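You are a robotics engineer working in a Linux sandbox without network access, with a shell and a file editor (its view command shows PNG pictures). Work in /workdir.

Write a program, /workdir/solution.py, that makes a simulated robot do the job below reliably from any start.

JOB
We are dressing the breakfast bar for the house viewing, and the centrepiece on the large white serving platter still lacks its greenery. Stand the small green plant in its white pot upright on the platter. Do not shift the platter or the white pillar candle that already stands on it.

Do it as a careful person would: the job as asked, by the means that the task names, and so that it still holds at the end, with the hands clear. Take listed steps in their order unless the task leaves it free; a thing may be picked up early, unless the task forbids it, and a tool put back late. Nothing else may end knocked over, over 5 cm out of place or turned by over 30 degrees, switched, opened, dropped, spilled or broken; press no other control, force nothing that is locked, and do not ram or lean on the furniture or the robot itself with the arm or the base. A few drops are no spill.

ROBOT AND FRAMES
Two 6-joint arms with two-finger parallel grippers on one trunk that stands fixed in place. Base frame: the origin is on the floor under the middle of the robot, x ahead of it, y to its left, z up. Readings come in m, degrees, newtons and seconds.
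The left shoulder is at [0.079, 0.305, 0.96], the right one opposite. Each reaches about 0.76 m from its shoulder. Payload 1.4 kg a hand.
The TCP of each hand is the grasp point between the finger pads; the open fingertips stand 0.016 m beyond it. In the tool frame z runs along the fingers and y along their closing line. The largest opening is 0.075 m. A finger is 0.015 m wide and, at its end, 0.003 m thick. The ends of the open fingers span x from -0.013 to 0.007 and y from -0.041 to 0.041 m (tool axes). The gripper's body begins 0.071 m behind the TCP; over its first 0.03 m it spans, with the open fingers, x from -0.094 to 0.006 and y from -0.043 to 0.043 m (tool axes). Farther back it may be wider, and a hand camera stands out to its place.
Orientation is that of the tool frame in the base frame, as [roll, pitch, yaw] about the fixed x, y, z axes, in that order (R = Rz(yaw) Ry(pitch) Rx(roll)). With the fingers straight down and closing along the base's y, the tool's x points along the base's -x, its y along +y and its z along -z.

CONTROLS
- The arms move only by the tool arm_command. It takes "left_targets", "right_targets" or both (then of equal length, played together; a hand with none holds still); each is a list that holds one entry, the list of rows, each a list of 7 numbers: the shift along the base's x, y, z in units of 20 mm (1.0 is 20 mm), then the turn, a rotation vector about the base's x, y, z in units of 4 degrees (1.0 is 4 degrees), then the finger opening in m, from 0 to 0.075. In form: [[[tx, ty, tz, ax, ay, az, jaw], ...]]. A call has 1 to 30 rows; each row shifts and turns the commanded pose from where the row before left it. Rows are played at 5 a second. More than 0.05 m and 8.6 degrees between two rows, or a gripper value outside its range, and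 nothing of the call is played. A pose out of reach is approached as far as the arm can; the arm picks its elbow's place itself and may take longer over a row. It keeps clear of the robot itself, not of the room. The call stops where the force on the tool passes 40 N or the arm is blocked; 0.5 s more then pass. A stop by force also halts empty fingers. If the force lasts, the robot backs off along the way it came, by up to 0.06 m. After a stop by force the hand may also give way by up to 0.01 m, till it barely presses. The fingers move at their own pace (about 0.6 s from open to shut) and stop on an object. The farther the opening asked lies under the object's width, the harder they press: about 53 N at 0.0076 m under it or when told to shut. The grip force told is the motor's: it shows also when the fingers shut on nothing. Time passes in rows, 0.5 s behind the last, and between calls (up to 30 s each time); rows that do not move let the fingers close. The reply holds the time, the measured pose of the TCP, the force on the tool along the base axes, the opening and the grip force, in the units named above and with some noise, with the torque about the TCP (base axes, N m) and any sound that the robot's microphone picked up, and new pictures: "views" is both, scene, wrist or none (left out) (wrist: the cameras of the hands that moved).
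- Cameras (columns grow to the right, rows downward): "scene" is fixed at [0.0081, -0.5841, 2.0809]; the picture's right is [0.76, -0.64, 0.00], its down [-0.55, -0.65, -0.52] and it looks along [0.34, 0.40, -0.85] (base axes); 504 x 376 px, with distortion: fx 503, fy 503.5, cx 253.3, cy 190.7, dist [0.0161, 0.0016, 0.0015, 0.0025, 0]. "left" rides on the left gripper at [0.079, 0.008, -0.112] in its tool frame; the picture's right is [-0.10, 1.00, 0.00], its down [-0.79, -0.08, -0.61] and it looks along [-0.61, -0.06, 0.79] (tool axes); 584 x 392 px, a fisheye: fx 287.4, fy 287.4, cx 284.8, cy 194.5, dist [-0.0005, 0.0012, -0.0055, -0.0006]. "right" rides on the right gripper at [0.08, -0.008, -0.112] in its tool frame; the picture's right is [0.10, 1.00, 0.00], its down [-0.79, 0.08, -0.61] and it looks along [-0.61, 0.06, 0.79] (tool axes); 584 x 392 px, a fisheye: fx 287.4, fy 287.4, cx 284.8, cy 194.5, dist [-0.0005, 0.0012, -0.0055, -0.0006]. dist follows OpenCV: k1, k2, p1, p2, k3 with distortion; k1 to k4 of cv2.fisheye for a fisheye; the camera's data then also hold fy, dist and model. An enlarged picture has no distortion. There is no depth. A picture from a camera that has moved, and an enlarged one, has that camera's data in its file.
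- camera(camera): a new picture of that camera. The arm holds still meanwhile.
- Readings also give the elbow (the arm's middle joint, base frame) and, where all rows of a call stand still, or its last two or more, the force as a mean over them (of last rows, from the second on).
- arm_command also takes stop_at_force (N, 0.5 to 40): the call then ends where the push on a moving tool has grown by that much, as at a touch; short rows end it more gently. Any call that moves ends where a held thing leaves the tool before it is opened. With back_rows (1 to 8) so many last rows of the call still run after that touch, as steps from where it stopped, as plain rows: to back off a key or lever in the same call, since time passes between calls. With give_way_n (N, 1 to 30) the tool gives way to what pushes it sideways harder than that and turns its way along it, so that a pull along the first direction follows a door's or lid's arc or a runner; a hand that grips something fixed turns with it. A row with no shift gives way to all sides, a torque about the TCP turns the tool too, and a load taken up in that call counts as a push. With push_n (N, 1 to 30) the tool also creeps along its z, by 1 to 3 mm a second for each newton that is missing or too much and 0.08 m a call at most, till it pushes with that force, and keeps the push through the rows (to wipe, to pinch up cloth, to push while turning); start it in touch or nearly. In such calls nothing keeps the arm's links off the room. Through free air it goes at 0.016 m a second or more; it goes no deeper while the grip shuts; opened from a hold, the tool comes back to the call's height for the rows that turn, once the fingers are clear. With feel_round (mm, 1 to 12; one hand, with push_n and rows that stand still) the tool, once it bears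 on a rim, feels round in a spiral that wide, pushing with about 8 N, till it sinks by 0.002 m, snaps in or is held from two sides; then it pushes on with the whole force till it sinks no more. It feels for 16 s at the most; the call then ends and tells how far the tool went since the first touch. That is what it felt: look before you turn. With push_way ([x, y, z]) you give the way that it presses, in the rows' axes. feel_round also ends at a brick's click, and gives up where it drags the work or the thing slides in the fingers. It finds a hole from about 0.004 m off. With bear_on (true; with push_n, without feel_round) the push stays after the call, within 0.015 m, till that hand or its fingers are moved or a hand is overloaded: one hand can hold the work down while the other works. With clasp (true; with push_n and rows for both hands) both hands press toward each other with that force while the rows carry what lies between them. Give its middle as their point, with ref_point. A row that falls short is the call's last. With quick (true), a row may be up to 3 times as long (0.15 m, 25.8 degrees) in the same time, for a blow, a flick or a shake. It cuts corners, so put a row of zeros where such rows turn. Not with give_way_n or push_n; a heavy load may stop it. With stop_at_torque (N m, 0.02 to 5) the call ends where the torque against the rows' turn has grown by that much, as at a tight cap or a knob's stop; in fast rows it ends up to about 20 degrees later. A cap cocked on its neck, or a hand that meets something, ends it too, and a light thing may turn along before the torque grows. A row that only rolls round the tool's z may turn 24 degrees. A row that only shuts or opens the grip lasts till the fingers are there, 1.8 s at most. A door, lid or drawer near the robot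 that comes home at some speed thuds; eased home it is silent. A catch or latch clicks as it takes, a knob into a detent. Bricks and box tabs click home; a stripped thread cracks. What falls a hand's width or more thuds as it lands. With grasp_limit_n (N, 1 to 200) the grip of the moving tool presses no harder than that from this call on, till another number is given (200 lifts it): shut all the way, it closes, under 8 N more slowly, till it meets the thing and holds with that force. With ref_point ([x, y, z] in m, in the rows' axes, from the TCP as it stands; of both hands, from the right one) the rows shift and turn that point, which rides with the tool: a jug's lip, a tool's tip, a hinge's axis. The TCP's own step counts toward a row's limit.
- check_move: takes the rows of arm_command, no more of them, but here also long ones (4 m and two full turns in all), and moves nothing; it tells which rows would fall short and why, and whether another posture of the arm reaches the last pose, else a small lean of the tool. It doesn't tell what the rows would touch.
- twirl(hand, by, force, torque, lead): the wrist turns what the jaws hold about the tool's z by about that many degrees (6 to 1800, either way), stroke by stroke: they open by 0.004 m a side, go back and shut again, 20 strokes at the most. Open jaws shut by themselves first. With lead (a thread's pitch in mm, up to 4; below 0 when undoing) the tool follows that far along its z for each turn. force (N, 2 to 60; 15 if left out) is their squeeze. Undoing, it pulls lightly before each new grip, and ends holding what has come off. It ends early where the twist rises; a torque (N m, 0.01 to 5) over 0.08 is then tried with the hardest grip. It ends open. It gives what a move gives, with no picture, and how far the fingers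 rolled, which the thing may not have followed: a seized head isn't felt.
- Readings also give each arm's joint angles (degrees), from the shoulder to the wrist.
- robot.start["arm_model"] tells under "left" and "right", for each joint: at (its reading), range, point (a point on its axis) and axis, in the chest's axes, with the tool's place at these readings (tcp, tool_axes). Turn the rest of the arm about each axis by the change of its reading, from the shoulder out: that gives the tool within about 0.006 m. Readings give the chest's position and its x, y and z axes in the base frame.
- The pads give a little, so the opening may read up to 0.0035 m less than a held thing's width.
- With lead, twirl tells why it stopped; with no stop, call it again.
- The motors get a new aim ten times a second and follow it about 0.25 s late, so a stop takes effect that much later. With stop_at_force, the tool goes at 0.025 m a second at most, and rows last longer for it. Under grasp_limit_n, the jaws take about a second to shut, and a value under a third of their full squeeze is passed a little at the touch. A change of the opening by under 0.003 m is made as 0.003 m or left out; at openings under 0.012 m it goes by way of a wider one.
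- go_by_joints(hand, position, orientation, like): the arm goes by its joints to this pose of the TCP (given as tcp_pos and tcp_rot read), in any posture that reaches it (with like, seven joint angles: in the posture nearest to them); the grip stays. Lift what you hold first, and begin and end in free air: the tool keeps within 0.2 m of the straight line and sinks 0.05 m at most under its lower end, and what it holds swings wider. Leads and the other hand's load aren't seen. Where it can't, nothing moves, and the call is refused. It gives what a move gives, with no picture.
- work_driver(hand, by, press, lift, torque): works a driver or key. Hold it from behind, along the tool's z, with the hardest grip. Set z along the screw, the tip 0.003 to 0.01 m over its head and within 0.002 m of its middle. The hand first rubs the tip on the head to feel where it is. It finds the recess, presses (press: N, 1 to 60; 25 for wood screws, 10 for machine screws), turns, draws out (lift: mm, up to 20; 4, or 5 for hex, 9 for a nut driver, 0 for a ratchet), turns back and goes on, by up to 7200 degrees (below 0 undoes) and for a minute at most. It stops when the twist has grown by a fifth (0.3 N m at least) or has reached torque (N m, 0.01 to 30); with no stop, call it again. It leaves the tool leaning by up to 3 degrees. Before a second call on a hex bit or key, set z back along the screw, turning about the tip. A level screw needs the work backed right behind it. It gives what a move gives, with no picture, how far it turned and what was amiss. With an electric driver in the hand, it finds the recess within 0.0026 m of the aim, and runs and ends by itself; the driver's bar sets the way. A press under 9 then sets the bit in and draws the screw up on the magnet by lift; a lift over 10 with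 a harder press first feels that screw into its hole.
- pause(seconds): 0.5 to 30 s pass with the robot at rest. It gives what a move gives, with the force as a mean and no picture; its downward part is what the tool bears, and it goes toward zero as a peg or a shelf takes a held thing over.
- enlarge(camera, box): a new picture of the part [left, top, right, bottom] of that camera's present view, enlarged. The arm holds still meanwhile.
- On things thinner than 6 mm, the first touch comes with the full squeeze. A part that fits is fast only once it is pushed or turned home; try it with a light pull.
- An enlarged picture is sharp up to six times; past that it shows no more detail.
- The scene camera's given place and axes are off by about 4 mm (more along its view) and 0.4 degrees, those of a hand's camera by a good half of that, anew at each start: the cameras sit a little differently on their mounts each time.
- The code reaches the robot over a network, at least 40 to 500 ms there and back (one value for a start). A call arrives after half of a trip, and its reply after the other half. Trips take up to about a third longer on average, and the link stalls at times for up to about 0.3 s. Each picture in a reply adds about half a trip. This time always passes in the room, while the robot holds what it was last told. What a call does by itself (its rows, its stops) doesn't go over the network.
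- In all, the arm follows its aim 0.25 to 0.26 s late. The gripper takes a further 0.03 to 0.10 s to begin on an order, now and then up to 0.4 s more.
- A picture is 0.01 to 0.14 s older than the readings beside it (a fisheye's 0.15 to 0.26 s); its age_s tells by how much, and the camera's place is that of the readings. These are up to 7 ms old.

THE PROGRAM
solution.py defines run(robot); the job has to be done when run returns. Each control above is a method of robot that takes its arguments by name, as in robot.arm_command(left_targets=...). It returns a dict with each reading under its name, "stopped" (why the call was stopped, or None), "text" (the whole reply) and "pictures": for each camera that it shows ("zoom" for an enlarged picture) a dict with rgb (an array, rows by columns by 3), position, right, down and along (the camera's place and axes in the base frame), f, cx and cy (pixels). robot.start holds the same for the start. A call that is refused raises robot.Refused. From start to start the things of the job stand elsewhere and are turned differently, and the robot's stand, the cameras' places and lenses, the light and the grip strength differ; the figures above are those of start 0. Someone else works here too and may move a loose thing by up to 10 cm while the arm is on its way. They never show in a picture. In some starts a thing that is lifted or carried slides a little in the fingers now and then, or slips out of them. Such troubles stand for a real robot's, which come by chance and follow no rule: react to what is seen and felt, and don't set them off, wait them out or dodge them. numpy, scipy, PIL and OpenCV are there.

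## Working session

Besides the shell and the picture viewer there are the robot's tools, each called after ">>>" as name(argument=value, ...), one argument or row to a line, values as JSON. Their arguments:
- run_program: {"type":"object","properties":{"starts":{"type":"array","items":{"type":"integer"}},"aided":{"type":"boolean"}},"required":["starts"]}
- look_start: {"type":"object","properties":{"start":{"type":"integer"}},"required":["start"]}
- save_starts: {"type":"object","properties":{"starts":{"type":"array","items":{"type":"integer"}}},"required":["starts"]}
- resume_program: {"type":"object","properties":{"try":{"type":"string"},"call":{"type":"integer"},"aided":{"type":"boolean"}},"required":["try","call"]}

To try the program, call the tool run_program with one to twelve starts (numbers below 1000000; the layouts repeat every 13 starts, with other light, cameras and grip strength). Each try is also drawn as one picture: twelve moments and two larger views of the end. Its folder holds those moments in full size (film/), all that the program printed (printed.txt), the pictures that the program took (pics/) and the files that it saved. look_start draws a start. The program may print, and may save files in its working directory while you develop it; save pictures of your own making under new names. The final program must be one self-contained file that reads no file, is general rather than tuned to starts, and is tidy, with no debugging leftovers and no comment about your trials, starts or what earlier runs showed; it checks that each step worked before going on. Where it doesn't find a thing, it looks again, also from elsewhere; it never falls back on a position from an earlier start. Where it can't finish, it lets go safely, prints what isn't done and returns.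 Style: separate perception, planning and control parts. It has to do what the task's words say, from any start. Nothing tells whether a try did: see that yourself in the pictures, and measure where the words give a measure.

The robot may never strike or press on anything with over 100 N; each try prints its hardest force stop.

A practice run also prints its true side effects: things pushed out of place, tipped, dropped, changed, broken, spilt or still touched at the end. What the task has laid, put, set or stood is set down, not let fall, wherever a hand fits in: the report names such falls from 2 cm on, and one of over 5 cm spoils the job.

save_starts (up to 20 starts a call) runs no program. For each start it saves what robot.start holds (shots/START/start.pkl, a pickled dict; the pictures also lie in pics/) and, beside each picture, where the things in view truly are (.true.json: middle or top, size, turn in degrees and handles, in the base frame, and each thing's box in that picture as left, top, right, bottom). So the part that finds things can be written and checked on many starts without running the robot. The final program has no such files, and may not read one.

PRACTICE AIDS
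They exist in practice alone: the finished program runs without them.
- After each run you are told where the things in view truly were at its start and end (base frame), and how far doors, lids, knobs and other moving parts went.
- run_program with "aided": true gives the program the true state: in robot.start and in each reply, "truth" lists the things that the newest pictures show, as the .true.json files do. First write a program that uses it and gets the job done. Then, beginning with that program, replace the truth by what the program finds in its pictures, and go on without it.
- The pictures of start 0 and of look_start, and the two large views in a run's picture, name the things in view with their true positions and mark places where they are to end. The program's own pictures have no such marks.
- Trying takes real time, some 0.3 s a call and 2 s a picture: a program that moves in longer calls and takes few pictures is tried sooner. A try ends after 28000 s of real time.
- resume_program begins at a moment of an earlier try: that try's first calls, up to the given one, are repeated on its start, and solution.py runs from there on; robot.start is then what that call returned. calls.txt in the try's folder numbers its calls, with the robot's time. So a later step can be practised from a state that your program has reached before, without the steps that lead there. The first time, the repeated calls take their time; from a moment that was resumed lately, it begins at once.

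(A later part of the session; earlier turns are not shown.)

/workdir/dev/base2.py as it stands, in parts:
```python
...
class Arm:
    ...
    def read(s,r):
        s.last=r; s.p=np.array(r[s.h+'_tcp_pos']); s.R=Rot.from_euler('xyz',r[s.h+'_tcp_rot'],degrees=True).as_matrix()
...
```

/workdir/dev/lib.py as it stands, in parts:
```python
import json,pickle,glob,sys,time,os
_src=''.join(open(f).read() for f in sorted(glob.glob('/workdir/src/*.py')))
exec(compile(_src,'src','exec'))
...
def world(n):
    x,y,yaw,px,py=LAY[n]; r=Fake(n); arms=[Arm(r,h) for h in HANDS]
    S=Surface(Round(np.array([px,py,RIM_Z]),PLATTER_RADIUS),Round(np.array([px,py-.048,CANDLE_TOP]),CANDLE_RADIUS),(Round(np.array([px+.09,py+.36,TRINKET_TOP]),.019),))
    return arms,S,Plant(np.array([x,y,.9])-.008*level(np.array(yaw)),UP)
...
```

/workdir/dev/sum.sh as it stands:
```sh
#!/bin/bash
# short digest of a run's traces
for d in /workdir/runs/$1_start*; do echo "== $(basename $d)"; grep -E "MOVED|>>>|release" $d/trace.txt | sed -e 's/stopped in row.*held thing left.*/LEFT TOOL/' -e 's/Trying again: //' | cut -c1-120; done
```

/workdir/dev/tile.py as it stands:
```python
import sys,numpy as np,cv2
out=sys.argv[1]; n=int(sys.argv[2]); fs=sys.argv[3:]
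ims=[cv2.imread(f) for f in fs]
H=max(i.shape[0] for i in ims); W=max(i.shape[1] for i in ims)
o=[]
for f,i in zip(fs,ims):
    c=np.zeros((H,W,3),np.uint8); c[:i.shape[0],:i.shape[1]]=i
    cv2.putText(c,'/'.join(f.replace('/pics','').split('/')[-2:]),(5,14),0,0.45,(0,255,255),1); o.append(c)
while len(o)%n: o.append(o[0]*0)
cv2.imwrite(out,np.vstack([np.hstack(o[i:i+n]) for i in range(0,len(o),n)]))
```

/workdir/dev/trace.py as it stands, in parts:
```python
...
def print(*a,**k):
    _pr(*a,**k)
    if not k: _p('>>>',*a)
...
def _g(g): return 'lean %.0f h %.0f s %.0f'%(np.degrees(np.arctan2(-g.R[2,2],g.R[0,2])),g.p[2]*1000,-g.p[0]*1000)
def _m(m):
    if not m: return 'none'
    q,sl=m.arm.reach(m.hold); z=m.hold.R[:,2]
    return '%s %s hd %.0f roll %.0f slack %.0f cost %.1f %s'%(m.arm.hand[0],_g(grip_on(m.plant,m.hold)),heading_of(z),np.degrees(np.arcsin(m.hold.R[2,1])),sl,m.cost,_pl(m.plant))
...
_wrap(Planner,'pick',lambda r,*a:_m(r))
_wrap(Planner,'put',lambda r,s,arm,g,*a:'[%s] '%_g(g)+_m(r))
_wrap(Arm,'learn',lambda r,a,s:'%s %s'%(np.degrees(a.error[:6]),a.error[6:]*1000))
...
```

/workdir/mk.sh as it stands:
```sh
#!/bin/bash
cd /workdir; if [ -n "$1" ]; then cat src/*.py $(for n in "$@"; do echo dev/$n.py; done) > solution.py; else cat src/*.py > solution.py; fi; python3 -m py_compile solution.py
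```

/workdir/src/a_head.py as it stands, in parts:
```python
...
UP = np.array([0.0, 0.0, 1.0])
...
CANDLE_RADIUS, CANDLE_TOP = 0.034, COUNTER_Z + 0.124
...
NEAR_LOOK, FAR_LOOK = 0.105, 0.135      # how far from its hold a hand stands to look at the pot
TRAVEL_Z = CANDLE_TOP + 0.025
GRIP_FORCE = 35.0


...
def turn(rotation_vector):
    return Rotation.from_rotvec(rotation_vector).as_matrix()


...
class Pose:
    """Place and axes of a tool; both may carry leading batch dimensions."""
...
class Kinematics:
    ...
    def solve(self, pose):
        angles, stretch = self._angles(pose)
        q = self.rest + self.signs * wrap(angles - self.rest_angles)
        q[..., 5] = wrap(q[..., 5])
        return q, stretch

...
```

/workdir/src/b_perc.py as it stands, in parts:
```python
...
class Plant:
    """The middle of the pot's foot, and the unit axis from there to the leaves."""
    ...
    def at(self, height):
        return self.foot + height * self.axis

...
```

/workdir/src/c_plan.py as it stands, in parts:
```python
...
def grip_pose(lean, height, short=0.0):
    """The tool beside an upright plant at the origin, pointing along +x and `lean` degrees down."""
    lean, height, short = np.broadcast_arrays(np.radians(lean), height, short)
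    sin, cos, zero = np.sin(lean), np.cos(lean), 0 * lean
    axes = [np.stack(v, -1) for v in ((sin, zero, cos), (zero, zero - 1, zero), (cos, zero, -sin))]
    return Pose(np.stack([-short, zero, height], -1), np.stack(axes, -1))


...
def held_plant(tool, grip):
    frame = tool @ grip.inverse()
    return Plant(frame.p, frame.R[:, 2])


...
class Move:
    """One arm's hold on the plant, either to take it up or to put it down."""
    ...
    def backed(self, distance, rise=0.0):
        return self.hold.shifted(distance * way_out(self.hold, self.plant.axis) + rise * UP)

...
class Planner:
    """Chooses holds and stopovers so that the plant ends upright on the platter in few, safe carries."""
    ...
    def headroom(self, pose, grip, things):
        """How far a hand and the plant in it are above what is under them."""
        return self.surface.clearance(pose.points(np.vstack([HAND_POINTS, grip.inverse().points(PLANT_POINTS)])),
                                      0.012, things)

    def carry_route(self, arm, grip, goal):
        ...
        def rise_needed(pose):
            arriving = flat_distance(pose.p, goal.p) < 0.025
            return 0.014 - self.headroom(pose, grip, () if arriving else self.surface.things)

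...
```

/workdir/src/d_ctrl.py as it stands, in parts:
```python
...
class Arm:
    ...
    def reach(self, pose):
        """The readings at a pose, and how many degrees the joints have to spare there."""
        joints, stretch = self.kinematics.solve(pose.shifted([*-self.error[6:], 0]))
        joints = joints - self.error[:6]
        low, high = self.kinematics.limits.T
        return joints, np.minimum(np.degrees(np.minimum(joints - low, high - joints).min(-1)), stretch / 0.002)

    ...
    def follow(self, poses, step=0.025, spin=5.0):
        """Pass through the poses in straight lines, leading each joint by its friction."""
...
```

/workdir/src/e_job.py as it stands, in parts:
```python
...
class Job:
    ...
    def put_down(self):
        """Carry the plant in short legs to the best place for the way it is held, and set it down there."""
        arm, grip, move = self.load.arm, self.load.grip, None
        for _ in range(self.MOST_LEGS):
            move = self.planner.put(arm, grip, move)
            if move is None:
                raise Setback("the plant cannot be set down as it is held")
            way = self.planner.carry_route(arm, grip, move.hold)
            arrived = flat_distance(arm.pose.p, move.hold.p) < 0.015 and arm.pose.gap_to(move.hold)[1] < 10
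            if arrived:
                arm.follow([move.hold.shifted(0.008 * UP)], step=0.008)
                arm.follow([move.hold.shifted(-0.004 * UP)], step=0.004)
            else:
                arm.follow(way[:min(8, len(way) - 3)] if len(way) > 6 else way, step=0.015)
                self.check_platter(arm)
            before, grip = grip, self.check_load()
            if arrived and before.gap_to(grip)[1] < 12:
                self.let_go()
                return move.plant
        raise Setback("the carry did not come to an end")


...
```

```bash
cd /workdir && dev/sum.sh 026; cut -c1-150 runs/026_start131/trace.txt | grep -v "^.\{8\} learn" | grep -v "sight_crown\|update" | tail -n +6
```

```text
== 026_start1
 33  48s release  | true 563 -20 z7 yaw 175 tilt 4 lag -11.6 F [ 6. -1. -1.]
 44  77s >>> Done: the plant stands on the platter.
== 026_start109
 12  28s >>> the plant is not where it was seen.
 58 128s >>> LEFT TOOL
 58 128s release  | true 500 36 z-21 yaw 7 tilt 71 lag 0.0 F [ -6. -10.  -2.]
 88 170s release  | true 550 -125 z6 yaw -26 tilt 7 lag 6.2 F [0. 1. 3.]
 99 198s >>> Done: the plant stands on the platter.
== 026_start112
 30  55s release  | true 570 -174 z6 yaw -161 tilt 2 lag -1.2 F [3. 2. 1.]
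 41  84s >>> Done: the plant stands on the platter.
== 026_start115
 25  43s release  | true 475 51 z0 yaw -130 tilt 2 lag 2.4 F [ 0. -2.  2.]
 53  97s release  | true 563 -117 z11 yaw -142 tilt 8 lag -0.8 F [-1.  0.  1.]
 64 125s >>> Done: the plant stands on the platter.
== 026_start130
 27  48s release  | true 498 31 z2 yaw 143 tilt 4 lag 0.4 F [-0. -0.  1.]
 57 106s release  | true 558 -124 z7 yaw 116 tilt 5 lag 2.9 F [-1.  0.  0.]
 68 134s >>> Done: the plant stands on the platter.
== 026_start131
 30  79s release  | true 461 133 z-20 yaw 146 tilt 71 lag 10.6 F [ 8. -1.  6.]
 58 130s release  | true 562 -25 z7 yaw 165 tilt 7 lag -12.7 F [ 3. -2. -1.]
 69 163s >>> Done: the plant stands on the platter.
== 026_start132
 31  57s release  | true 506 -75 z6 yaw -93 tilt 5 lag 3.2 F [-0.  1.  2.]
 42  87s >>> Done: the plant stands on the platter.
== 026_start8
 29  47s release  | true 550 -178 z6 yaw -177 tilt 4 lag 0.4 F [2. 2. 1.]
 40  72s >>> Done: the plant stands on the platter.
  7   6s pick l lean 49 h 39 s 4 hd -57 roll -10 slack 2 cost 16.6 (672 180) tilt 0/80
 11  28s sight_plant 0.56 0.98 n1 (672 181) tilt 0/43 | true 677 184 z0 yaw -171 tilt 0
 11  28s pick l lean 49 h 39 s 4 hd -57 roll -10 slack 2 cost 15.5 (672 181) tilt 0/43
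 14  32s sight_plant 0.57 0.98 n1 (672 181) tilt 0/29 | true 677 184 z0 yaw -171 tilt 0
 14  32s pick l lean 49 h 39 s 4 hd -57 roll -10 slack 2 cost 15.3 (672 181) tilt 0/29
 17  40s settle miss [-0.6  1.7  0.2] 0.1 F [-8.  0. -1.]
 18  43s set_jaw gap 52.4
 19  43s put [lean 46 h 36 s 8] l lean 49 h 38 s 6 hd -88 roll -4 slack 5 cost 2.4 (557 -24) tilt 0/0
 21  46s put [lean 18 h 33 s 5] l lean 18 h 33 s 5 hd -48 roll -11 slack 26 cost 26.9 (462 128) tilt 68/-120
 23  57s put [lean 17 h 33 s 5] l lean 17 h 33 s 5 hd -50 roll -11 slack 26 cost 23.6 (462 128) tilt 68/-120
 25  65s put [lean 17 h 33 s 5] l lean 17 h 33 s 5 hd -51 roll -11 slack 26 cost 23.5 (462 128) tilt 68/-120
 27  71s put [lean 17 h 33 s 5] l lean 17 h 33 s 5 hd -52 roll -11 slack 26 cost 23.4 (462 128) tilt 68/-120
 30  79s release  | true 461 133 z-20 yaw 146 tilt 71 lag 10.6 F [ 8. -1.  6.]
 31  82s set_jaw gap 58.5
 32  84s set_jaw gap 74.5
 35  89s sight_plant 0.50 1.00 n32 (467 120) tilt 74/-120 | true 463 129 z-21 yaw 149 tilt 74
 35  89s pick l lean 40 h 38 s 4 hd 39 roll -12 slack 29 cost 8.4 (467 120) tilt 74/-120
 38  96s sight_plant 0.73 0.87 n5 (466 119) tilt 74/-121 | true 463 129 z-21 yaw 149 tilt 74
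 38  96s pick l lean 40 h 38 s 4 hd 37 roll -12 slack 30 cost 8.4 (466 119) tilt 74/-121
 41 105s settle miss [ 0.4 -0.9  0.7] 0.5 F [ 1. -0.  2.]
 42 108s set_jaw gap 52.8
 43 108s put [lean 40 h 38 s 3] l lean 46 h 46 s -1 hd -92 roll 0 slack 3 cost 5.2 (550 -26) tilt 0/0
 45 112s sight_platter 0.39 0.70 [564.5 -77.7]
 46 112s put [lean 40 h 38 s 4] l lean 46 h 44 s 0 hd -88 roll -4 slack 4 cost 5.3 (557 -24) tilt 0/0
 48 116s sight_platter 0.42 0.81 [564.5 -77.7]
 49 116s put [lean 40 h 39 s 5] l lean 46 h 44 s 1 hd -88 roll -4 slack 4 cost 4.3 (557 -24) tilt 0/0
 51 120s sight_platter 0.63 0.79 [564.5 -77.7]
 52 120s put [lean 41 h 39 s 7] l lean 47 h 45 s 3 hd -88 roll -4 slack 5 cost 3.8 (557 -24) tilt 0/0
 54 124s sight_platter 0.64 0.77 [564.5 -77.7]
 55 124s put [lean 41 h 39 s 7] l lean 47 h 45 s 3 hd -88 roll -4 slack 5 cost 3.6 (557 -24) tilt 0/0
 58 130s release  | true 562 -25 z7 yaw 165 tilt 7 lag -12.7 F [ 3. -2. -1.]
 59 132s set_jaw gap 58.9
 60 134s set_jaw gap 74.9
 64 149s sight_platter 0.84 0.88 [564.4 -77.7]
 69 163s >>> Done: the plant stands on the platter.
```

```bash
cd /workdir && cat dev/loosen.py; cut -c1-150 runs/026_start109/trace.txt | grep -v "^.\{8\} learn" | sed -n 8,48p
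```

```text
def _pd(job,load):
    arm=load.arm
    load.update(job.cameras.picture(arm.hand))
    arm.follow([arm.pose.shifted(0.03*UP)],step=0.01)
    load.update(job.cameras.picture(arm.hand)); _p('lifted',_tr())
    for f in (10,5,3,2,1):
        arm.set_jaw(0.0,grasp_limit_n=f)
        load.update(job.cameras.picture(arm.hand)); _p('force',f,_tr())
    for k in range(3):
        if not arm.holds_pot: break
        arm.jaw=arm.gap+0.003+.001*k; arm._play([arm.aim]); arm.set_jaw(0.0,grasp_limit_n=35)
        load.update(job.cameras.picture(arm.hand)); _p('blip',k,_tr())
    raise CannotFinish('test')
Job.put_down=_pd
Job.let_go=Job.park=lambda *a,**k:None
 12  28s >>> Trying again: the plant is not where it was seen.
 14  28s sight_plant 0.31 0.77 n32 (409 105) tilt 73/-47 | true 401 115 z-24 yaw 52 tilt 72
 19  46s sight_plant 0.80 0.91 n32 (403 109) tilt 73/-17 | true 401 115 z-24 yaw 52 tilt 72
 19  46s pick r lean 34 h 43 s 4 hd 112 roll -22 slack 5 cost 17.2 (403 109) tilt 73/-17
 23  60s sight_plant 0.71 0.87 n5 (403 112) tilt 73/-21 | true 401 115 z-24 yaw 52 tilt 72
 23  60s pick r lean 37 h 41 s 4 hd 113 roll -22 slack 10 cost 14.0 (403 112) tilt 73/-21
 26  63s sight_plant 0.77 0.82 n5 (403 111) tilt 73/-21 | true 401 115 z-24 yaw 52 tilt 72
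 26  63s pick r lean 37 h 41 s 4 hd 113 roll -22 slack 9 cost 13.5 (403 111) tilt 73/-21
 28  68s sight_crown [-0.3 -0.   1. ] w0.77 h0.67 | true 401 115 z-24 yaw 52 tilt 72
 30  71s settle miss [0.5 1.2 1.1] 0.3 F [-1. -2.  0.]
 31  73s set_jaw gap 52.5
 32  73s sight_crown [2.9 6.  2.4] w0.77 h0.79 | true 402 111 z-24 yaw 49 tilt 72
 32  73s put [lean 36 h 40 s 3] r lean 45 h 46 s -3 hd -44 roll 0 slack 15 cost 5.6 (545 -118) tilt 0/0
 34  77s sight_crown [ 9.5  4.2 -7.5] w0.66 h0.52 | true 460 51 z-21 yaw 36 tilt 70
 34  77s update gap 51.8 dz 0.0 tilt 89
 34  77s put [lean 4 h 39 s 1] r lean 4 h 40 s 1 hd -4 roll -20 slack 16 cost 28.1 (475 41) tilt 68/-60
 36  82s sight_crown [11.   0.2 -5.4] w0.66 h0.51 | true 481 44 z-8 yaw 8 tilt 56
 36  82s update gap 51.8 dz 0.0 tilt 75
 36  82s put [lean 4 h 39 s 1] r lean 4 h 40 s 1 hd -4 roll -20 slack 16 cost 26.0 (475 41) tilt 68/-60
 38  85s sight_crown [19.9 -7.9 -9.9] w0.54 h0.30 | true 492 45 z-19 yaw 27 tilt 77
 38  85s update gap 50.0 dz 0.0 tilt 98
 38  85s put [lean -29 h 39 s -2] r lean -26 h 40 s -4 hd -5 roll -32 slack 14 cost 33.3 (475 41) tilt 98/-60
 40  90s sight_crown [ 19.9 -10.6 -10.1] w0.50 h0.25 | true 490 43 z-2 yaw 45 tilt 96
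 40  90s update gap 49.9 dz 0.0 tilt 112
 40  90s put [lean -43 h 40 s -3] r lean -37 h 41 s -7 hd -15 roll -40 slack 12 cost 36.0 (475 41) tilt 98/-60
 42  94s sight_crown [ 19.1 -12.6  -7.6] w0.51 h0.26 | true 493 40 z6 yaw 35 tilt 93
 42  94s update gap 49.9 dz 0.0 tilt 106
 42  94s put [lean -41 h 40 s -3] r lean -38 h 41 s -5 hd -14 roll -43 slack 16 cost 34.6 (475 41) tilt 98/-60
 44  98s sight_crown [ 18.7 -16.2  -5.6] w0.47 h0.24 | true 494 38 z7 yaw 31 tilt 94
 44  98s update gap 49.1 dz 0.0 tilt 106
 44  98s put [lean -47 h 40 s -4] r lean -44 h 41 s -6 hd -10 roll -43 slack 12 cost 37.5 (475 41) tilt 113/-60
 46 102s sight_crown [ 16.5 -16.7 -10.1] w0.47 h0.24 | true 492 40 z10 yaw 31 tilt 104
 46 102s update gap 49.1 dz 0.0 tilt 116
 46 102s put [lean -47 h 40 s -4] r lean -44 h 41 s -6 hd -10 roll -43 slack 12 cost 36.7 (475 41) tilt 113/-60
 49 108s sight_crown [ 16.8 -17.5  -9.5] w0.54 h0.30 | true 490 31 z-11 yaw 2 tilt 83
 49 108s update gap 48.8 dz 0.0 tilt 102
 49 108s put [lean -30 h 39 s -2] r lean -27 h 40 s -4 hd -6 roll -32 slack 14 cost 33.3 (475 41) tilt 98/-60
 51 114s sight_crown [ 17.2 -17.3 -12.5] w0.47 h0.25 | true 490 36 z-4 yaw 24 tilt 92
 51 114s update gap 48.6 dz 0.0 tilt 111
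 51 114s put [lean -42 h 40 s -3] r lean -36 h 42 s -7 hd -13 roll -36 slack 14 cost 35.0 (475 41) tilt 98/-60
 53 117s sight_crown [ 19.3 -16.   -7.6] w0.44 h0.24 | true 497 40 z-1 yaw 33 tilt 90
```

```bash
cd /workdir && cat > dev/ed.py <<'E'
def sub(f,a,b,n=1):
    s=open(f).read(); assert s.count(a)>=1,(f,a)
    if n==1: assert s.count(a)==1,(f,a,s.count(a))
    open(f,'w').write(s.replace(a,b))
def between(f,a,b,new):
    s=open(f).read(); i=s.index(a); j=s.index(b,i) if b else len(s); open(f,'w').write(s[:i]+new+s[j:])
A,B,B2,C,D,J=['/workdir/src/'+n+'.py' for n in 'a_head b_perc b_perc2 c_plan d_ctrl e_job'.split()]
E
cd dev && python3 - <<'E'
from ed import *
sub(A,"TRAVEL_Z = CANDLE_TOP + 0.025\n","TRAVEL_Z = CANDLE_TOP + 0.025\nCARRY_HEADROOM = 0.022\n")
sub(C,"return 0.014 - self.headroom","return CARRY_HEADROOM - self.headroom")
sub(J,'''            else:
                arm.follow(way[:min(8''','''            elif self.planner.headroom(arm.pose, grip, ()) < CARRY_HEADROOM / 2:
                arm.follow(way[:1], step=0.008)
            else:
                arm.follow(way[:min(8''')
s=open('trace.py').read()
s=s.replace("lambda r,s,arm,g,*a:'[%s] '%_g(g)+_m(r))","lambda r,s,arm,g,*a:'[%s] room %.0f estz %.0f '%(_g(g),1000*s.headroom(arm.pose,g,()),1000*(held_plant(arm.pose,g).at(.055)[2]-.955))+_m(r))")
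open('trace.py','w').write(s)
E
cat > legs.sh <<'E'
#!/bin/bash
# per leg: estimated and true height, tilt
for d in /workdir/runs/$1_start*; do echo -n "$(basename $d | cut -d_ -f2): "; python3 - $d <<'P'
import re,sys
t='';out=[]
for l in open(sys.argv[1]+'/trace.txt'):
    m=re.search(r'true \S+ \S+ z(\S+) yaw \S+ tilt (\d+)',l)
    if m: t=m.groups()
    m=re.search(r'put \[lean (\S+) h (\S+) s (\S+)\] room (\S+) estz (\S+)',l)
    if m and t: out.append('%s/r%s/e%s/t%s@%s'%(m[1],m[4],m[5],*t))
    if ' release ' in l: out.append('REL(z%s@%s) '%t)
    if 'MOVED' in l: out.append(l[9:].strip())
    if '>>>' in l and 'Done' not in l: out.append('!'+l.split(': ')[1].strip()[-22:])
print(' '.join(out))
P
done
E
chmod +x legs.sh; cd ..; ./mk.sh trace
```

```text
(no output)
```

>>> run_program(
  starts=[143,144,135,136,137,138,140,141],
  aided=true,
)

```text
start 143: the program ran to its end; ended at 379 s after 186 calls; force stops 1, the hardest at 40 N; side effects: none; picture: runs/027_start143/film.png
truly, at the start (base frame, m): small pot plant middle [0.641, 0.074, 0.955], turned 164.0 degrees; serving platter middle [0.57, -0.17, 0.912], turned -90.0 degrees; pillar candle middle [0.57, -0.218, 0.964], turned -90.0 degrees; coaster middle [0.66, 0.31, 0.903], turned -90.0 degrees; tealight middle [0.66, 0.19, 0.908], turned -90.0 degrees; teaspoon middle [0.715, 0.46, 0.907], turned -82.0 degrees; bar cupboard right door middle [0.388, 0.194, 0.492], turned to 0.0 degrees (shut 0.0, open 92.0)
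truly, at the end (base frame, m): small pot plant middle [0.555, -0.118, 0.96], turned 122.0 degrees; serving platter middle [0.57, -0.17, 0.912], turned -90.0 degrees; pillar candle middle [0.57, -0.218, 0.964], turned -90.0 degrees
truly, parts that move: bar cupboard right door turns from 0 (shut) to 92 (open) degrees: 0 at the start, 0 to 0 on the way, 0 at the end; kettle switch turns from 0 (shut) to 14 (open) degrees: 0 at the start, 0 to 0 on the way, 0 at the end
Trying again: stopped in row 2 (left hand): the force on the tool passed its limit at 40 N (the readings are from after the stop); the commanded pose is now the measured one.
Trying again: the left hand did not get where it was sent.
Trying again: stopped in row 1 (left hand): the held thing left the tool; the commanded pose is now the measured one.
Trying again: the plant is not where it was seen.
Trying again: the plant is not where it was seen.
Trying again: stopped in row 5 (right hand): the held thing left the tool; the commanded pose is now the measured one.
Trying again: stopped in row 1 (right hand): the held thing left the tool; the commanded pose is now the measured one.
Done: the plant stands on the platter.

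start 144: the program ran to its end; ended at 101 s after 49 calls; force stops 0; side effects: none; picture: runs/027_start144/film.png
truly, at the start (base frame, m): small pot plant middle [0.669, 0.183, 0.955], turned -171.0 degrees; serving platter middle [0.57, -0.07, 0.912], turned -90.0 degrees; pillar candle middle [0.57, -0.118, 0.964], turned -90.0 degrees; coaster middle [0.66, 0.41, 0.903], turned -90.0 degrees; tealight middle [0.66, 0.29, 0.908], turned -90.0 degrees; bar cupboard right door middle [0.388, 0.294, 0.492], turned to 0.0 degrees (shut 0.0, open 92.0)
truly, at the end (base frame, m): small pot plant middle [0.543, -0.023, 0.96], turned 159.0 degrees; serving platter middle [0.57, -0.07, 0.912], turned -90.0 degrees; pillar candle middle [0.57, -0.118, 0.964], turned -90.0 degrees
truly, parts that move: bar cupboard right door turns from 0 (shut) to 92 (open) degrees: 0 at the start, 0 to 0 on the way, 0 at the end
Done: the plant stands on the platter.

start 135: the program ran to its end; ended at 99 s after 55 calls; force stops 0; side effects: none; picture: runs/027_start135/film.png
truly, at the start (base frame, m): small pot plant middle [0.479, 0.115, 0.955], turned 0.0 degrees; serving platter middle [0.57, -0.17, 0.912], turned -90.0 degrees; pillar candle middle [0.57, -0.218, 0.964], turned -90.0 degrees; coaster middle [0.66, 0.31, 0.903], turned -90.0 degrees; tealight middle [0.66, 0.19, 0.908], turned -90.0 degrees; teaspoon middle [0.715, 0.46, 0.907], turned -82.0 degrees; bar cupboard right door middle [0.388, 0.194, 0.492], turned to 0.0 degrees (shut 0.0, open 92.0)
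truly, at the end (base frame, m): small pot plant middle [0.566, -0.121, 0.96], turned -26.0 degrees; serving platter middle [0.57, -0.17, 0.912], turned -90.0 degrees; pillar candle middle [0.57, -0.218, 0.964], turned -90.0 degrees
truly, parts that move: bar cupboard right door turns from 0 (shut) to 92 (open) degrees: 0 at the start, 0 to 0 on the way, 0 at the end
Trying again: the plant has moved.
Done: the plant stands on the platter.

start 136: the program ran to its end; ended at 86 s after 50 calls; force stops 0; side effects: none; picture: runs/027_start136/film.png
truly, at the start (base frame, m): small pot plant middle [0.548, 0.048, 0.955], turned 170.0 degrees; serving platter middle [0.52, -0.22, 0.912], turned -90.0 degrees; pillar candle middle [0.52, -0.268, 0.964], turned -90.0 degrees; coaster middle [0.61, 0.26, 0.903], turned -90.0 degrees; tealight middle [0.61, 0.14, 0.908], turned -90.0 degrees; teaspoon middle [0.665, 0.41, 0.907], turned -82.0 degrees
truly, at the end (base frame, m): small pot plant middle [0.499, -0.173, 0.96], turned 128.0 degrees; serving platter middle [0.52, -0.22, 0.912], turned -90.0 degrees; pillar candle middle [0.52, -0.268, 0.964], turned -90.0 degrees; coaster middle [0.61, 0.26, 0.903], turned -90.0 degrees; tealight middle [0.61, 0.14, 0.908], turned -90.0 degrees
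Done: the plant stands on the platter.

start 137: the program ran to its end; ended at 124 s after 69 calls; force stops 0; side effects: none; picture: runs/027_start137/film.png
truly, at the start (base frame, m): small pot plant middle [0.547, 0.161, 0.955], turned 84.0 degrees; serving platter middle [0.57, -0.17, 0.912], turned -90.0 degrees; pillar candle middle [0.57, -0.218, 0.964], turned -90.0 degrees; tealight middle [0.66, 0.19, 0.908], turned -90.0 degrees; coaster middle [0.66, 0.31, 0.903], turned -90.0 degrees; bar cupboard right door middle [0.388, 0.194, 0.492], turned to 0.0 degrees (shut 0.0, open 92.0)
truly, at the end (base frame, m): small pot plant middle [0.559, -0.118, 0.96], turned 31.0 degrees; serving platter middle [0.57, -0.17, 0.912], turned -90.0 degrees; pillar candle middle [0.57, -0.218, 0.964], turned -90.0 degrees; coaster middle [0.66, 0.31, 0.903], turned -90.0 degrees; tealight middle [0.66, 0.19, 0.908], turned -90.0 degrees
truly, parts that move: bar cupboard right door turns from 0 (shut) to 92 (open) degrees: 0 at the start, 0 to 0 on the way, 0 at the end
Done: the plant stands on the platter.

start 138: the program ran to its end; ended at 91 s after 51 calls; force stops 0; side effects: none; picture: runs/027_start138/film.png
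truly, at the start (base frame, m): small pot plant middle [0.481, 0.025, 0.955], turned -147.0 degrees; serving platter middle [0.57, -0.22, 0.912], turned -90.0 degrees; pillar candle middle [0.57, -0.268, 0.964], turned -90.0 degrees; coaster middle [0.66, 0.26, 0.903], turned -90.0 degrees; teaspoon middle [0.715, 0.41, 0.907], turned -82.0 degrees; tealight middle [0.66, 0.14, 0.908], turned -90.0 degrees
truly, at the end (base frame, m): small pot plant middle [0.548, -0.177, 0.96], turned 175.0 degrees; serving platter middle [0.57, -0.22, 0.912], turned -90.0 degrees; pillar candle middle [0.57, -0.268, 0.964], turned -90.0 degrees
Trying again: the plant is not where it was seen.
Done: the plant stands on the platter.

start 140: the program ran to its end; ended at 105 s after 48 calls; force stops 0; side effects: none; picture: runs/027_start140/film.png
truly, at the start (base frame, m): small pot plant middle [0.433, 0.135, 0.955], turned 95.0 degrees; serving platter middle [0.57, -0.12, 0.912], turned -90.0 degrees; pillar candle middle [0.57, -0.168, 0.964], turned -90.0 degrees; coaster middle [0.66, 0.36, 0.903], turned -90.0 degrees; tealight middle [0.66, 0.24, 0.908], turned -90.0 degrees; bar cupboard right door middle [0.388, 0.244, 0.492], turned to 0.0 degrees (shut 0.0, open 92.0); teaspoon middle [0.715, 0.51, 0.907], turned -82.0 degrees
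truly, at the end (base frame, m): small pot plant middle [0.551, -0.058, 0.96], turned 87.0 degrees; serving platter middle [0.57, -0.12, 0.912], turned -90.0 degrees; pillar candle middle [0.57, -0.168, 0.964], turned -90.0 degrees
truly, parts that move: bar cupboard right door turns from 0 (shut) to 92 (open) degrees: 0 at the start, 0 to 0 on the way, 0 at the end
Done: the plant stands on the platter.

start 141: the program ran to its end; ended at 1494 s after 582 calls; force stops 0; side effects: none; picture: runs/027_start141/film.png
truly, at the start (base frame, m): small pot plant middle [0.515, 0.202, 0.955], turned -106.0 degrees; serving platter middle [0.57, -0.17, 0.912], turned -90.0 degrees; pillar candle middle [0.57, -0.218, 0.964], turned -90.0 degrees; coaster middle [0.66, 0.31, 0.903], turned -90.0 degrees; tealight middle [0.66, 0.19, 0.908], turned -90.0 degrees; teaspoon middle [0.715, 0.46, 0.907], turned -82.0 degrees; bar cupboard right door middle [0.388, 0.194, 0.492], turned to 0.0 degrees (shut 0.0, open 92.0)
truly, at the end (base frame, m): small pot plant middle [0.56, -0.119, 0.96], turned 22.0 degrees; serving platter middle [0.563, -0.175, 0.912], turned -86.0 degrees; pillar candle middle [0.568, -0.224, 0.964], turned -90.0 degrees
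truly, parts that move: bar cupboard right door turns from 0 (shut) to 92 (open) degrees: 0 at the start, 0 to 0 on the way, 0 at the end
Trying again: the plant is not where it was seen.
Trying again: the plant is not where it was seen.
Trying again: the plant is not where it was seen.
Trying again: the plant seems to be out of reach.
Trying again: the plant is not where it was seen.
Trying again: the plant is not where it was seen.
Trying again: the plant is not where it was seen.
Trying again: the plant is not where it was seen.
Trying again: the plant is not where it was seen.
Trying again: the right hand did not get where it was sent.
Trying again: the right hand did not get where it was sent.
Trying again: the plant is not where it was seen.
Trying again: the plant is not where it was seen.
Trying again: the plant is not where it was seen.
Trying again: the left hand did not get where it was sent.
Trying again: the left hand did not get where it was sent.
Done: the plant stands on the platter.
```

```bash
cd /workdir && dev/legs.sh 027
```

```text
start135: !the plant has moved. REL(z0@0)  44/r-2/e-0/t0@0 45/r13/e15/t14@2 45/r29/e31/t32@2 45/r20/e42/t43@2 44/r21/e29/t32@3 REL(z6@4) 
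start136: 39/r-3/e-1/t1@2 43/r9/e10/t11@1 43/r17/e19/t20@1 42/r31/e35/t37@2 42/r21/e42/t44@2 42/r21/e38/t40@2 42/r22/e31/t33@2 REL(z7@5) 
start137: 39/r-1/e-0/t1@3 42/r13/e14/t15@4 41/r16/e17/t18@5 42/r19/e20/t21@5 REL(z2@4)  34/r-3/e-1/t1@5 40/r14/e15/t17@5 40/r16/e41/t43@7 40/r19/e37/t40@8 40/r22/e29/t32@8 REL(z6@6) 
start138: !not where it was seen. 36/r-20/e-25/t-20@76 37/r20/e15/t19@76 37/r11/e13/t16@56 37/r15/e37/t37@36 38/r23/e38/t36@18 38/r21/e29/t24@8 REL(z8@8) 
start140: 38/r-2/e-0/t1@2 41/r10/e10/t11@3 41/r14/e16/t16@4 41/r25/e27/t29@6 41/r20/e43/t47@7 40/r26/e44/t49@8 41/r20/e30/t35@7 REL(z8@4) 
start141: 40/r-1/e-0/t1@3 42/r16/e17/t18@5 41/r18/e19/t20@6 42/r20/e22/t22@6 42/r22/e24/t23@6 REL(z1@3)  !not where it was seen. !not where it was seen. !not where it was seen. !ms to be out of reach. !not where it was seen. !not where it was seen. !not where it was seen. !not where it was seen. !not where it was seen. !get where it was sent. REL(z-15@77)  MOVED platter [-7. -5.  0.] MOVED candle [-4. -5.  0.] !get where it was sent. !not where it was seen. !not where it was seen. !not where it was seen. 54/r-33/e-18/t-15@77 54/r16/e33/t32@82 54/r6/e20/t17@83 54/r13/e26/t23@83 54/r11/e18/t17@78 53/r15/e25/t26@70 54/r17/e29/t36@56 MOVED candle [0. 0. 1.] 54/r15/e28/t42@39 MOVED candle [2. 1. 0.] MOVED candle [ 0.  0. -1.] 53/r17/e29/t47@25 53/r22/e30/t52@15 REL(z25@13)  MOVED candle [ 0. -1.  0.] -150/r2/e-8/t-9@75 !get where it was sent. REL(z-8@76)  MOVED candle [ 0. -1.  0.] !get where it was sent. -160/r-2/e-3/t-13@65 -160/r15/e16/t-13@65 -160/r18/e26/t-13@65 -160/r21/e30/t-13@65 -160/r21/e31/t-13@65 -160/r21/e21/t-13@65 -160/r22/e8/t-13@65 REL(z-18@70)  41/r-8/e-20/t-19@74 42/r20/e8/t8@74 42/r20/e15/t16@55 42/r20/e45/t46@34 43/r21/e35/t36@17 42/r22/e35/t34@9 REL(z7@7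) 
start143: !d in row 2 (left hand) !get where it was sent. !d in row 1 (left hand) REL(z0@0)  !not where it was seen. 38/r-7/e-5/t0@3 43/r11/e14/t16@3 43/r17/e20/t23@3 43/r12/e16/t20@4 43/r19/e29/t33@5 43/r18/e20/t25@9 REL(z3@10)  !not where it was seen. 33/r-12/e-22/t-20@76 36/r7/e-4/t-5@77 35/r19/e8/t8@77 -11/r1/e0/t-4@87 -11/r18/e18/t14@88 -9/r18/e5/t7@69 -9/r21/e6/t9@64 REL(z-8@64)  47/r-20/e-25/t-15@77 49/r22/e16/t24@79 ! in row 5 (right hand) REL(z24@79)  46/r-21/e-25/t-15@76 18/r7/e11/t-15@76 ! in row 1 (right hand) REL(z-15@76)  47/r-18/e-26/t-15@77 49/r27/e20/t29@79 49/r29/e27/t35@56 49/r20/e41/t43@31 50/r22/e37/t38@18 51/r20/e26/t25@9 REL(z8@10) 
start144: 44/r-4/e-2/t1@3 45/r12/e14/t15@4 45/r29/e31/t32@3 45/r5/e29/t31@4 45/r17/e41/t41@3 45/r23/e42/t44@3 45/r24/e33/t35@6 REL(z8@8) 
```

```bash
cd /workdir && cut -c1-140 runs/027_start143/trace.txt | grep -v "^.\{8\} learn\|update\| put \|sight_platter" | sed -n 2,22p;  cut -c1-140 runs/027_start141/trace.txt | grep -v "^.\{8\} learn\|update\| put \|sight_platter\|sight_crown" | sed -n 9,48p; head -20 runs/027_start143/calls.txt | cut -c1-200
```

```text
  6   6s sight_plant 0.53 0.95 n32 (641 83) tilt 0/76 | true 649 72 z0 yaw 164 tilt 0
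  7   6s find_trinkets [(656, 200), (816, -436)]
  7   6s pick l lean 49 h 39 s 4 hd -69 roll -10 slack 4 cost 20.3 (641 83) tilt 0/76
 11  24s sight_plant 0.61 0.92 n1 (642 82) tilt 0/125 | true 649 72 z0 yaw 164 tilt 0
 11  24s pick l lean 49 h 39 s 4 hd -69 roll -10 slack 3 cost 19.2 (642 82) tilt 0/125
 12  27s >>> Trying again: stopped in row 2 (left hand): the force on the tool passed its limit at 40 N (the readings are from after the sto
 14  27s sight_plant 0.54 0.97 n32 (641 83) tilt 0/74 | true 649 72 z0 yaw 164 tilt 0
 14  27s pick l lean 49 h 39 s 4 hd -69 roll -10 slack 3 cost 21.1 (641 83) tilt 0/74
 15  31s >>> Trying again: the left hand did not get where it was sent.
 17  31s sight_plant 0.54 0.95 n32 (641 83) tilt 0/83 | true 649 72 z0 yaw 164 tilt 0
 17  31s pick l lean 52 h 35 s 4 hd 23 roll 10 slack 2 cost 21.3 (641 83) tilt 0/83
 22  49s sight_plant 0.39 0.86 n1 (641 82) tilt 0/78 | true 649 72 z0 yaw 164 tilt 0
 22  49s pick l lean 52 h 35 s 4 hd 23 roll 10 slack 2 cost 19.6 (641 82) tilt 0/78
 25  52s sight_plant 0.32 0.91 n1 (641 82) tilt 0/104 | true 649 72 z0 yaw 164 tilt 0
 25  52s pick l lean 52 h 35 s 4 hd 23 roll 10 slack 2 cost 19.5 (641 82) tilt 0/104
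 27  56s sight_crown [-15.2   1.9  -0. ] w0.77 h0.74 | true 649 72 z0 yaw 164 tilt 0
 30  62s settle miss [ -2.9   0.5 -10.7] 1.2 F [-8.  4. -1.]
 31  64s >>> Trying again: stopped in row 1 (left hand): the held thing left the tool; the commanded pose is now the measured one.
 31  64s release  | true 649 72 z0 yaw 164 tilt 0 lag 0.0 F [ 9. -7.  1.]
 32  66s set_jaw gap 74.8
 35  70s sight_plant 0.43 0.69 n32 (697 185) tilt 74/-91 | true 667 95 z0 yaw 142 tilt 0
 27  46s release  | true 473 51 z1 yaw -132 tilt 3 lag 3.0 F [-2.  4.  0.]
 28  49s set_jaw gap 58.5
 29  50s set_jaw gap 75.0
 32  54s sight_plant 0.79 0.97 n32 (474 50) tilt 0/-142 | true 474 47 z0 yaw -131 tilt 0
 32  54s pick r lean 43 h 40 s 4 hd -24 roll -0 slack 14 cost 8.3 (474 50) tilt 0/-142
 38  81s sight_plant 0.01 0.17 n1 (477 51) tilt 0/-127 | true 601 -4 z-15 yaw 19 tilt 77
 38  81s >>> Trying again: the plant is not where it was seen.
 40  81s sight_plant 0.85 0.86 n32 (600 -2) tilt 74/169 | true 601 -4 z-15 yaw 19 tilt 77
 40  81s pick l lean 55 h 30 s 4 hd -33 roll -21 slack 2 cost 41.6 (600 -2) tilt 74/169
 47 108s sight_plant 0.23 0.35 n5 (610 8) tilt 73/173 | true 601 -4 z-15 yaw 19 tilt 77
 47 108s >>> Trying again: the plant is not where it was seen.
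 52 123s sight_plant 0.85 0.88 n32 (600 -2) tilt 74/169 | true 601 -4 z-15 yaw 19 tilt 77
 52 123s pick l lean 55 h 30 s 4 hd -33 roll -21 slack 2 cost 43.9 (600 -2) tilt 74/169
 57 137s sight_plant 0.29 0.41 n5 (610 13) tilt 74/169 | true 601 -4 z-15 yaw 19 tilt 77
 57 137s >>> Trying again: the plant is not where it was seen.
 62 152s sight_plant 0.85 0.88 n32 (600 -2) tilt 74/169 | true 601 -4 z-15 yaw 19 tilt 77
 62 152s pick l lean 55 h 30 s 4 hd -33 roll -21 slack 2 cost 45.8 (600 -2) tilt 74/169
 67 166s sight_plant 0.38 0.55 n5 (603 1) tilt 74/169 | true 601 -4 z-15 yaw 19 tilt 77
 67 166s pick l lean 55 h 32 s 4 hd -36 roll -24 slack 3 cost 48.7 (603 1) tilt 74/169
 70 169s sight_plant 0.42 0.69 n5 (597 2) tilt 74/150 | true 601 -4 z-15 yaw 19 tilt 77
 70 169s pick none
 70 169s >>> Trying again: the plant seems to be out of reach.
 72 169s sight_plant 0.69 0.88 n32 (605 7) tilt 75/169 | true 601 -4 z-15 yaw 19 tilt 77
 76 185s sight_plant 0.85 0.88 n32 (600 -2) tilt 74/169 | true 601 -4 z-15 yaw 19 tilt 77
 76 185s pick l lean 55 h 28 s 4 hd -31 roll -23 slack 3 cost 42.8 (600 -2) tilt 74/169
 81 199s sight_plant 0.28 0.35 n5 (610 2) tilt 72/-179 | true 601 -4 z-15 yaw 19 tilt 77
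 81 199s >>> Trying again: the plant is not where it was seen.
 83 199s sight_plant 0.75 0.81 n32 (599 -3) tilt 76/171 | true 601 -4 z-15 yaw 19 tilt 77
 87 216s sight_plant 0.86 0.90 n32 (600 -2) tilt 74/169 | true 601 -4 z-15 yaw 19 tilt 77
 91 227s sight_plant 0.69 0.84 n32 (610 -3) tilt 73/174 | true 601 -4 z-15 yaw 19 tilt 77
 97 251s sight_plant 0.60 0.79 n32 (607 -79) tilt 80/124 | true 601 -4 z-15 yaw 19 tilt 77
 97 251s pick r lean 46 h 37 s 4 hd -28 roll 33 slack 9 cost 21.5 (607 -79) tilt 80/124
104 276s sight_plant 0.22 0.21 n5 (614 -71) tilt 81/136 | true 601 -4 z-15 yaw 19 tilt 77
104 276s >>> Trying again: the plant is not where it was seen.
106 276s sight_plant 0.84 0.83 n32 (600 -2) tilt 74/169 | true 601 -4 z-15 yaw 19 tilt 77
110 290s sight_plant 0.85 0.83 n32 (600 -2) tilt 74/169 | true 601 -4 z-15 yaw 19 tilt 77
114 302s sight_plant 0.68 0.83 n32 (604 -2) tilt 73/177 | true 601 -4 z-15 yaw 19 tilt 77
120 325s sight_plant 0.33 0.81 n32 (617 5) tilt 72/-164 | true 601 -4 z-15 yaw 19 tilt 77
124 332s sight_plant 0.36 0.54 n32 (557 -21) tilt 157/43 | true 601 -4 z-15 yaw 19 tilt 77
128 339s sight_plant 0.34 0.43 n32 (590 -32) tilt 95/104 | true 601 -4 z-15 yaw 19 tilt 77
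1 3.0 s arm_command
2 6.2 s arm_command
3 6.5 s camera
4 7.0 s enlarge
5 7.5 s camera
6 7.8 s enlarge
7 8.9 s camera
8 20.0 s arm_command
9 24.4 s arm_command
10 24.6 s camera
11 24.9 s enlarge
12 26.6 s arm_command
13 26.9 s camera
14 27.2 s enlarge
15 30.6 s arm_command
16 30.9 s camera
17 31.2 s enlarge
18 39.2 s arm_command
19 46.0 s arm_command
20 48.9 s arm_command
```

```bash
cd /workdir && cut -c1-140 runs/027_start143/trace.txt | grep -v "^.\{8\} learn\|update\| put \|sight_platter" | sed -n 23,34p; python3 - <<'E'
import re,glob,numpy as np
for f in sorted(glob.glob('/workdir/runs/*/trace.txt')):
    last=None; held=False
    for l in open(f):
        if 'set_jaw' in l or 'release' in l or 'update' in l or 'settle' in l: last=None; continue
        m=re.search(r'true (\S+) (\S+) z(\S+) yaw \S+ tilt (\d+)',l)
        if m:
            c=np.array([float(m[1]),float(m[2])])
            if last is not None and np.linalg.norm(c-last[0])>35 and last[1]<10:
                r=lambda c:min(np.hypot(c[0]-79,c[1]-s) for s in (305,-305))
                print(f[14:-10],last[0],'->',c,'tilt',m[4],'radius %.0f -> %.0f'%(r(last[0]),r(c)))
            last=(c,int(m[4]))
E
cd dev; python3 - <<'E'
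from lib import *
arms,S,pl=world(0); P=Planner(arms,S); a=arms[0]
print(np.degrees(a.kinematics.limits).T, a.kinematics.links, a.kinematics.wrist_to_tool)
for xy in ((.642,.082),(.677,.184)):
  for hd in (-69,23,-57):
    g=Pose(np.array([*xy,.9]),turn(np.radians(hd)*UP))@grip_pose(49,.039,.004)
    m=Move(a,g,Plant(np.array([*xy,.9]),UP),0)
    print(xy,hd,[(np.degrees(a.reach(p)[0]).round().tolist(),round(float(a.kinematics.solve(p)[1]*1000))) for p in (g,m.backed(.105,.012))])
E
```

```text
 35  70s pick l lean -150 h 41 s -0 hd -52 roll 27 slack 10 cost 35.5 (697 185) tilt 74/-91
 39  81s sight_plant 0.29 0.49 n5 (686 183) tilt 74/-85 | true 667 95 z0 yaw 142 tilt 0
 39  81s >>> Trying again: the plant is not where it was seen.
 41  81s sight_plant 0.57 0.85 n32 (658 103) tilt 0/33 | true 667 95 z0 yaw 142 tilt 0
 41  81s pick l lean 46 h 41 s 4 hd 30 roll 10 slack 3 cost 22.2 (658 103) tilt 0/33
 45  94s sight_plant 0.59 0.78 n1 (659 102) tilt 0/8 | true 667 95 z0 yaw 142 tilt 0
 45  94s pick l lean 43 h 47 s 4 hd 31 roll 10 slack 2 cost 23.8 (659 102) tilt 0/8
 48  97s sight_plant 0.66 0.88 n1 (659 103) tilt 0/-2 | true 667 95 z0 yaw 142 tilt 0
 48  97s pick l lean 52 h 39 s 4 hd 23 roll 14 slack 3 cost 26.2 (659 103) tilt 0/-2
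 50 102s sight_crown [-15.4   3.7   0. ] w0.81 h0.69 | true 667 95 z0 yaw 142 tilt 0
 51 104s settle miss [-1.  -1.5 -0.3] 0.4 F [-10.   6.  -2.]
 52 107s set_jaw gap 43.6
019_start0 [641.  62.] -> [503.  35.] tilt 9 radius 612 -> 503
019_start0 [498.  29.] -> [589.  54.] tilt 76 radius 502 -> 568
019_start0 [471.  35.] -> [562. -87.] tilt 5 radius 476 -> 530
019_start0 [562. -87.] -> [ 565. -123.] tilt 5 radius 530 -> 519
019_start1 [673. 180.] -> [549.  14.] tilt 36 radius 607 -> 553
019_start1 [531.  12.] -> [548. -19.] tilt 4 radius 539 -> 549
019_start12 [535.  63.] -> [ 568. -185.] tilt 3 radius 516 -> 504
019_start2 [422. 144.] -> [501. -31.] tilt 6 radius 379 -> 503
019_start2 [501. -31.] -> [508. -73.] tilt 5 radius 503 -> 488
019_start4 [537.  13.] -> [546. -22.] tilt 9 radius 543 -> 546
019_start5 [471. 110.] -> [538. -91.] tilt 4 radius 438 -> 506
019_start5 [538. -91.] -> [ 547. -125.] tilt 4 radius 506 -> 501
019_start6 [561.  52.] -> [438.   6.] tilt 17 radius 544 -> 467
019_start6 [421. -15.] -> [ 512. -143.] tilt 4 radius 448 -> 462
019_start9 [471.  22.] -> [ 533. -182.] tilt 4 radius 483 -> 470
019_start9 [ 533. -182.] -> [ 552. -221.] tilt 8 radius 470 -> 480
020_start8 [488.  29.] -> [508. -19.] tilt 0 radius 493 -> 516
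025_start1 [674. 175.] -> [637.  98.] tilt 14 radius 609 -> 595
025_start101 [434. 127.] -> [433.  38.] tilt 72 radius 397 -> 443
025_start109 [471. 115.] -> [432. 151.] tilt 0 radius 436 -> 385
025_start110 [561.  40.] -> [553. -45.] tilt 3 radius 550 -> 541
025_start111 [546. 153.] -> [463. 124.] tilt 76 radius 491 -> 425
025_start113 [469.  15.] -> [509. -62.] tilt 5 radius 486 -> 494
025_start114 [438. 122.] -> [487.  54.] tilt 3 radius 403 -> 479
025_start115 [521. 218.] -> [509. 141.] tilt 1 radius 450 -> 460
025_start115 [476.  55.] -> [529.  -9.] tilt 3 radius 469 -> 539
025_start115 [529.  -8.] -> [565. -93.] tilt 76 radius 539 -> 530
025_start118 [670. 178.] -> [635. 103.] tilt 1 radius 604 -> 592
025_start8 [488.  29.] -> [463. -61.] tilt 76 radius 493 -> 455
026_start1 [672. 179.] -> [634. 100.] tilt 3 radius 606 -> 592
026_start109 [471. 115.] -> [401. 115.] tilt 72 radius 436 -> 374
026_start112 [494.  27.] -> [525. -53.] tilt 2 radius 500 -> 512
026_start115 [518. 212.] -> [504. 134.] tilt 3 radius 449 -> 458
026_start115 [480.  53.] -> [515. -19.] tilt 6 radius 474 -> 521
026_start130 [636.  67.] -> [559.  40.] tilt 3 radius 606 -> 548
026_start130 [497.  30.] -> [527. -43.] tilt 5 radius 500 -> 519
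026_start131 [673. 180.] -> [633.  93.] tilt 33 radius 607 -> 593
026_start132 [416. 144.] -> [461.  75.] tilt 3 radius 373 -> 446
026_start8 [490.  31.] -> [522. -49.] tilt 4 radius 494 -> 512
027_start135 [471. 115.] -> [513.  90.] tilt 0 radius 436 -> 484
027_start138 [488.  29.] -> [566.  -8.] tilt 76 radius 493 -> 570
027_start141 [474.  47.] -> [601.  -4.] tilt 77 radius 472 -> 603
027_start143 [520.  52.] -> [605.  50.] tilt 76 radius 508 -> 585
[[-148.  -88.    2.  -88.    2. -118.]
 [ 173.  118.  175.   88.  178.  118.]] [0.264 0.252 0.074] [0.044 0.    0.166]
(0.642, 0.082) -69 [([9.0, 63.0, 35.0, 58.0, 55.0, 127.0], 9), ([-2.0, 50.0, 51.0, 63.0, 52.0, 115.0], 27)]
(0.642, 0.082) 23 [([32.0, 56.0, 49.0, 48.0, 122.0, -133.0], 24), ([42.0, 42.0, 65.0, 53.0, 126.0, -122.0], 51)]
(0.642, 0.082) -57 [([11.0, 50.0, 60.0, 38.0, 62.0, 142.0], 42), ([1.0, 33.0, 79.0, 41.0, 57.0, 132.0], 82)]
(0.677, 0.184) -69 [([-2.0, 74.0, 14.0, 76.0, 52.0, 114.0], -29), ([-12.0, 70.0, 14.0, 89.0, 50.0, 101.0], -28)]
(0.677, 0.184) 23 [([20.0, 50.0, 61.0, 36.0, 116.0, -145.0], 43), ([29.0, 32.0, 82.0, 38.0, 121.0, -136.0], 88)]
(0.677, 0.184) -57 [([-1.0, 63.0, 36.0, 56.0, 56.0, 130.0], 10), ([-11.0, 48.0, 54.0, 60.0, 53.0, 118.0], 32)]
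```

```bash
cd /workdir && ls runs/027_start143/pics | head -30 | tr '\n' ' '; grep learn runs/027_start143/trace.txt | head -5; python3 dev/tile.py /tmp/a.png 3 $(ls runs/027_start143/pics/*.png | sed -n '6p;8p;10p')
```

```text
000_left.json 000_left.png 000_right.json 000_right.png 000_scene.json 000_scene.png 004_scene.json 004_scene.png 005_zoom.json 005_zoom.png 006_scene.json 006_scene.png 007_zoom.json 007_zoom.png 008_scene.json 008_scene.png 012_left.json 012_left.png 013_zoom.json 013_zoom.png 016_scene.json 016_scene.png 017_zoom.json 017_zoom.png 019_scene.json 019_scene.png 020_zoom.json 020_zoom.png 026_left.json 026_left.png  11  24s learn [-0.2  0.7  0.5  2.2  1.7  0.7] [-0.5  1.3]
 22  49s learn [-0.6  0.8  0.5  2.3  1.9  1. ] [0.7 3.3]
 25  52s learn [-0.5  0.8  0.5  2.3  1.8  0.9] [0.8 2.4]
 45  94s learn [-0.7  0.8  0.5  2.3  1.3  1.8] [-0.6  3.9]
 48  97s learn [-0.5  0.8  0.5  2.1  1.6  2. ] [-1.8  2.2]
```

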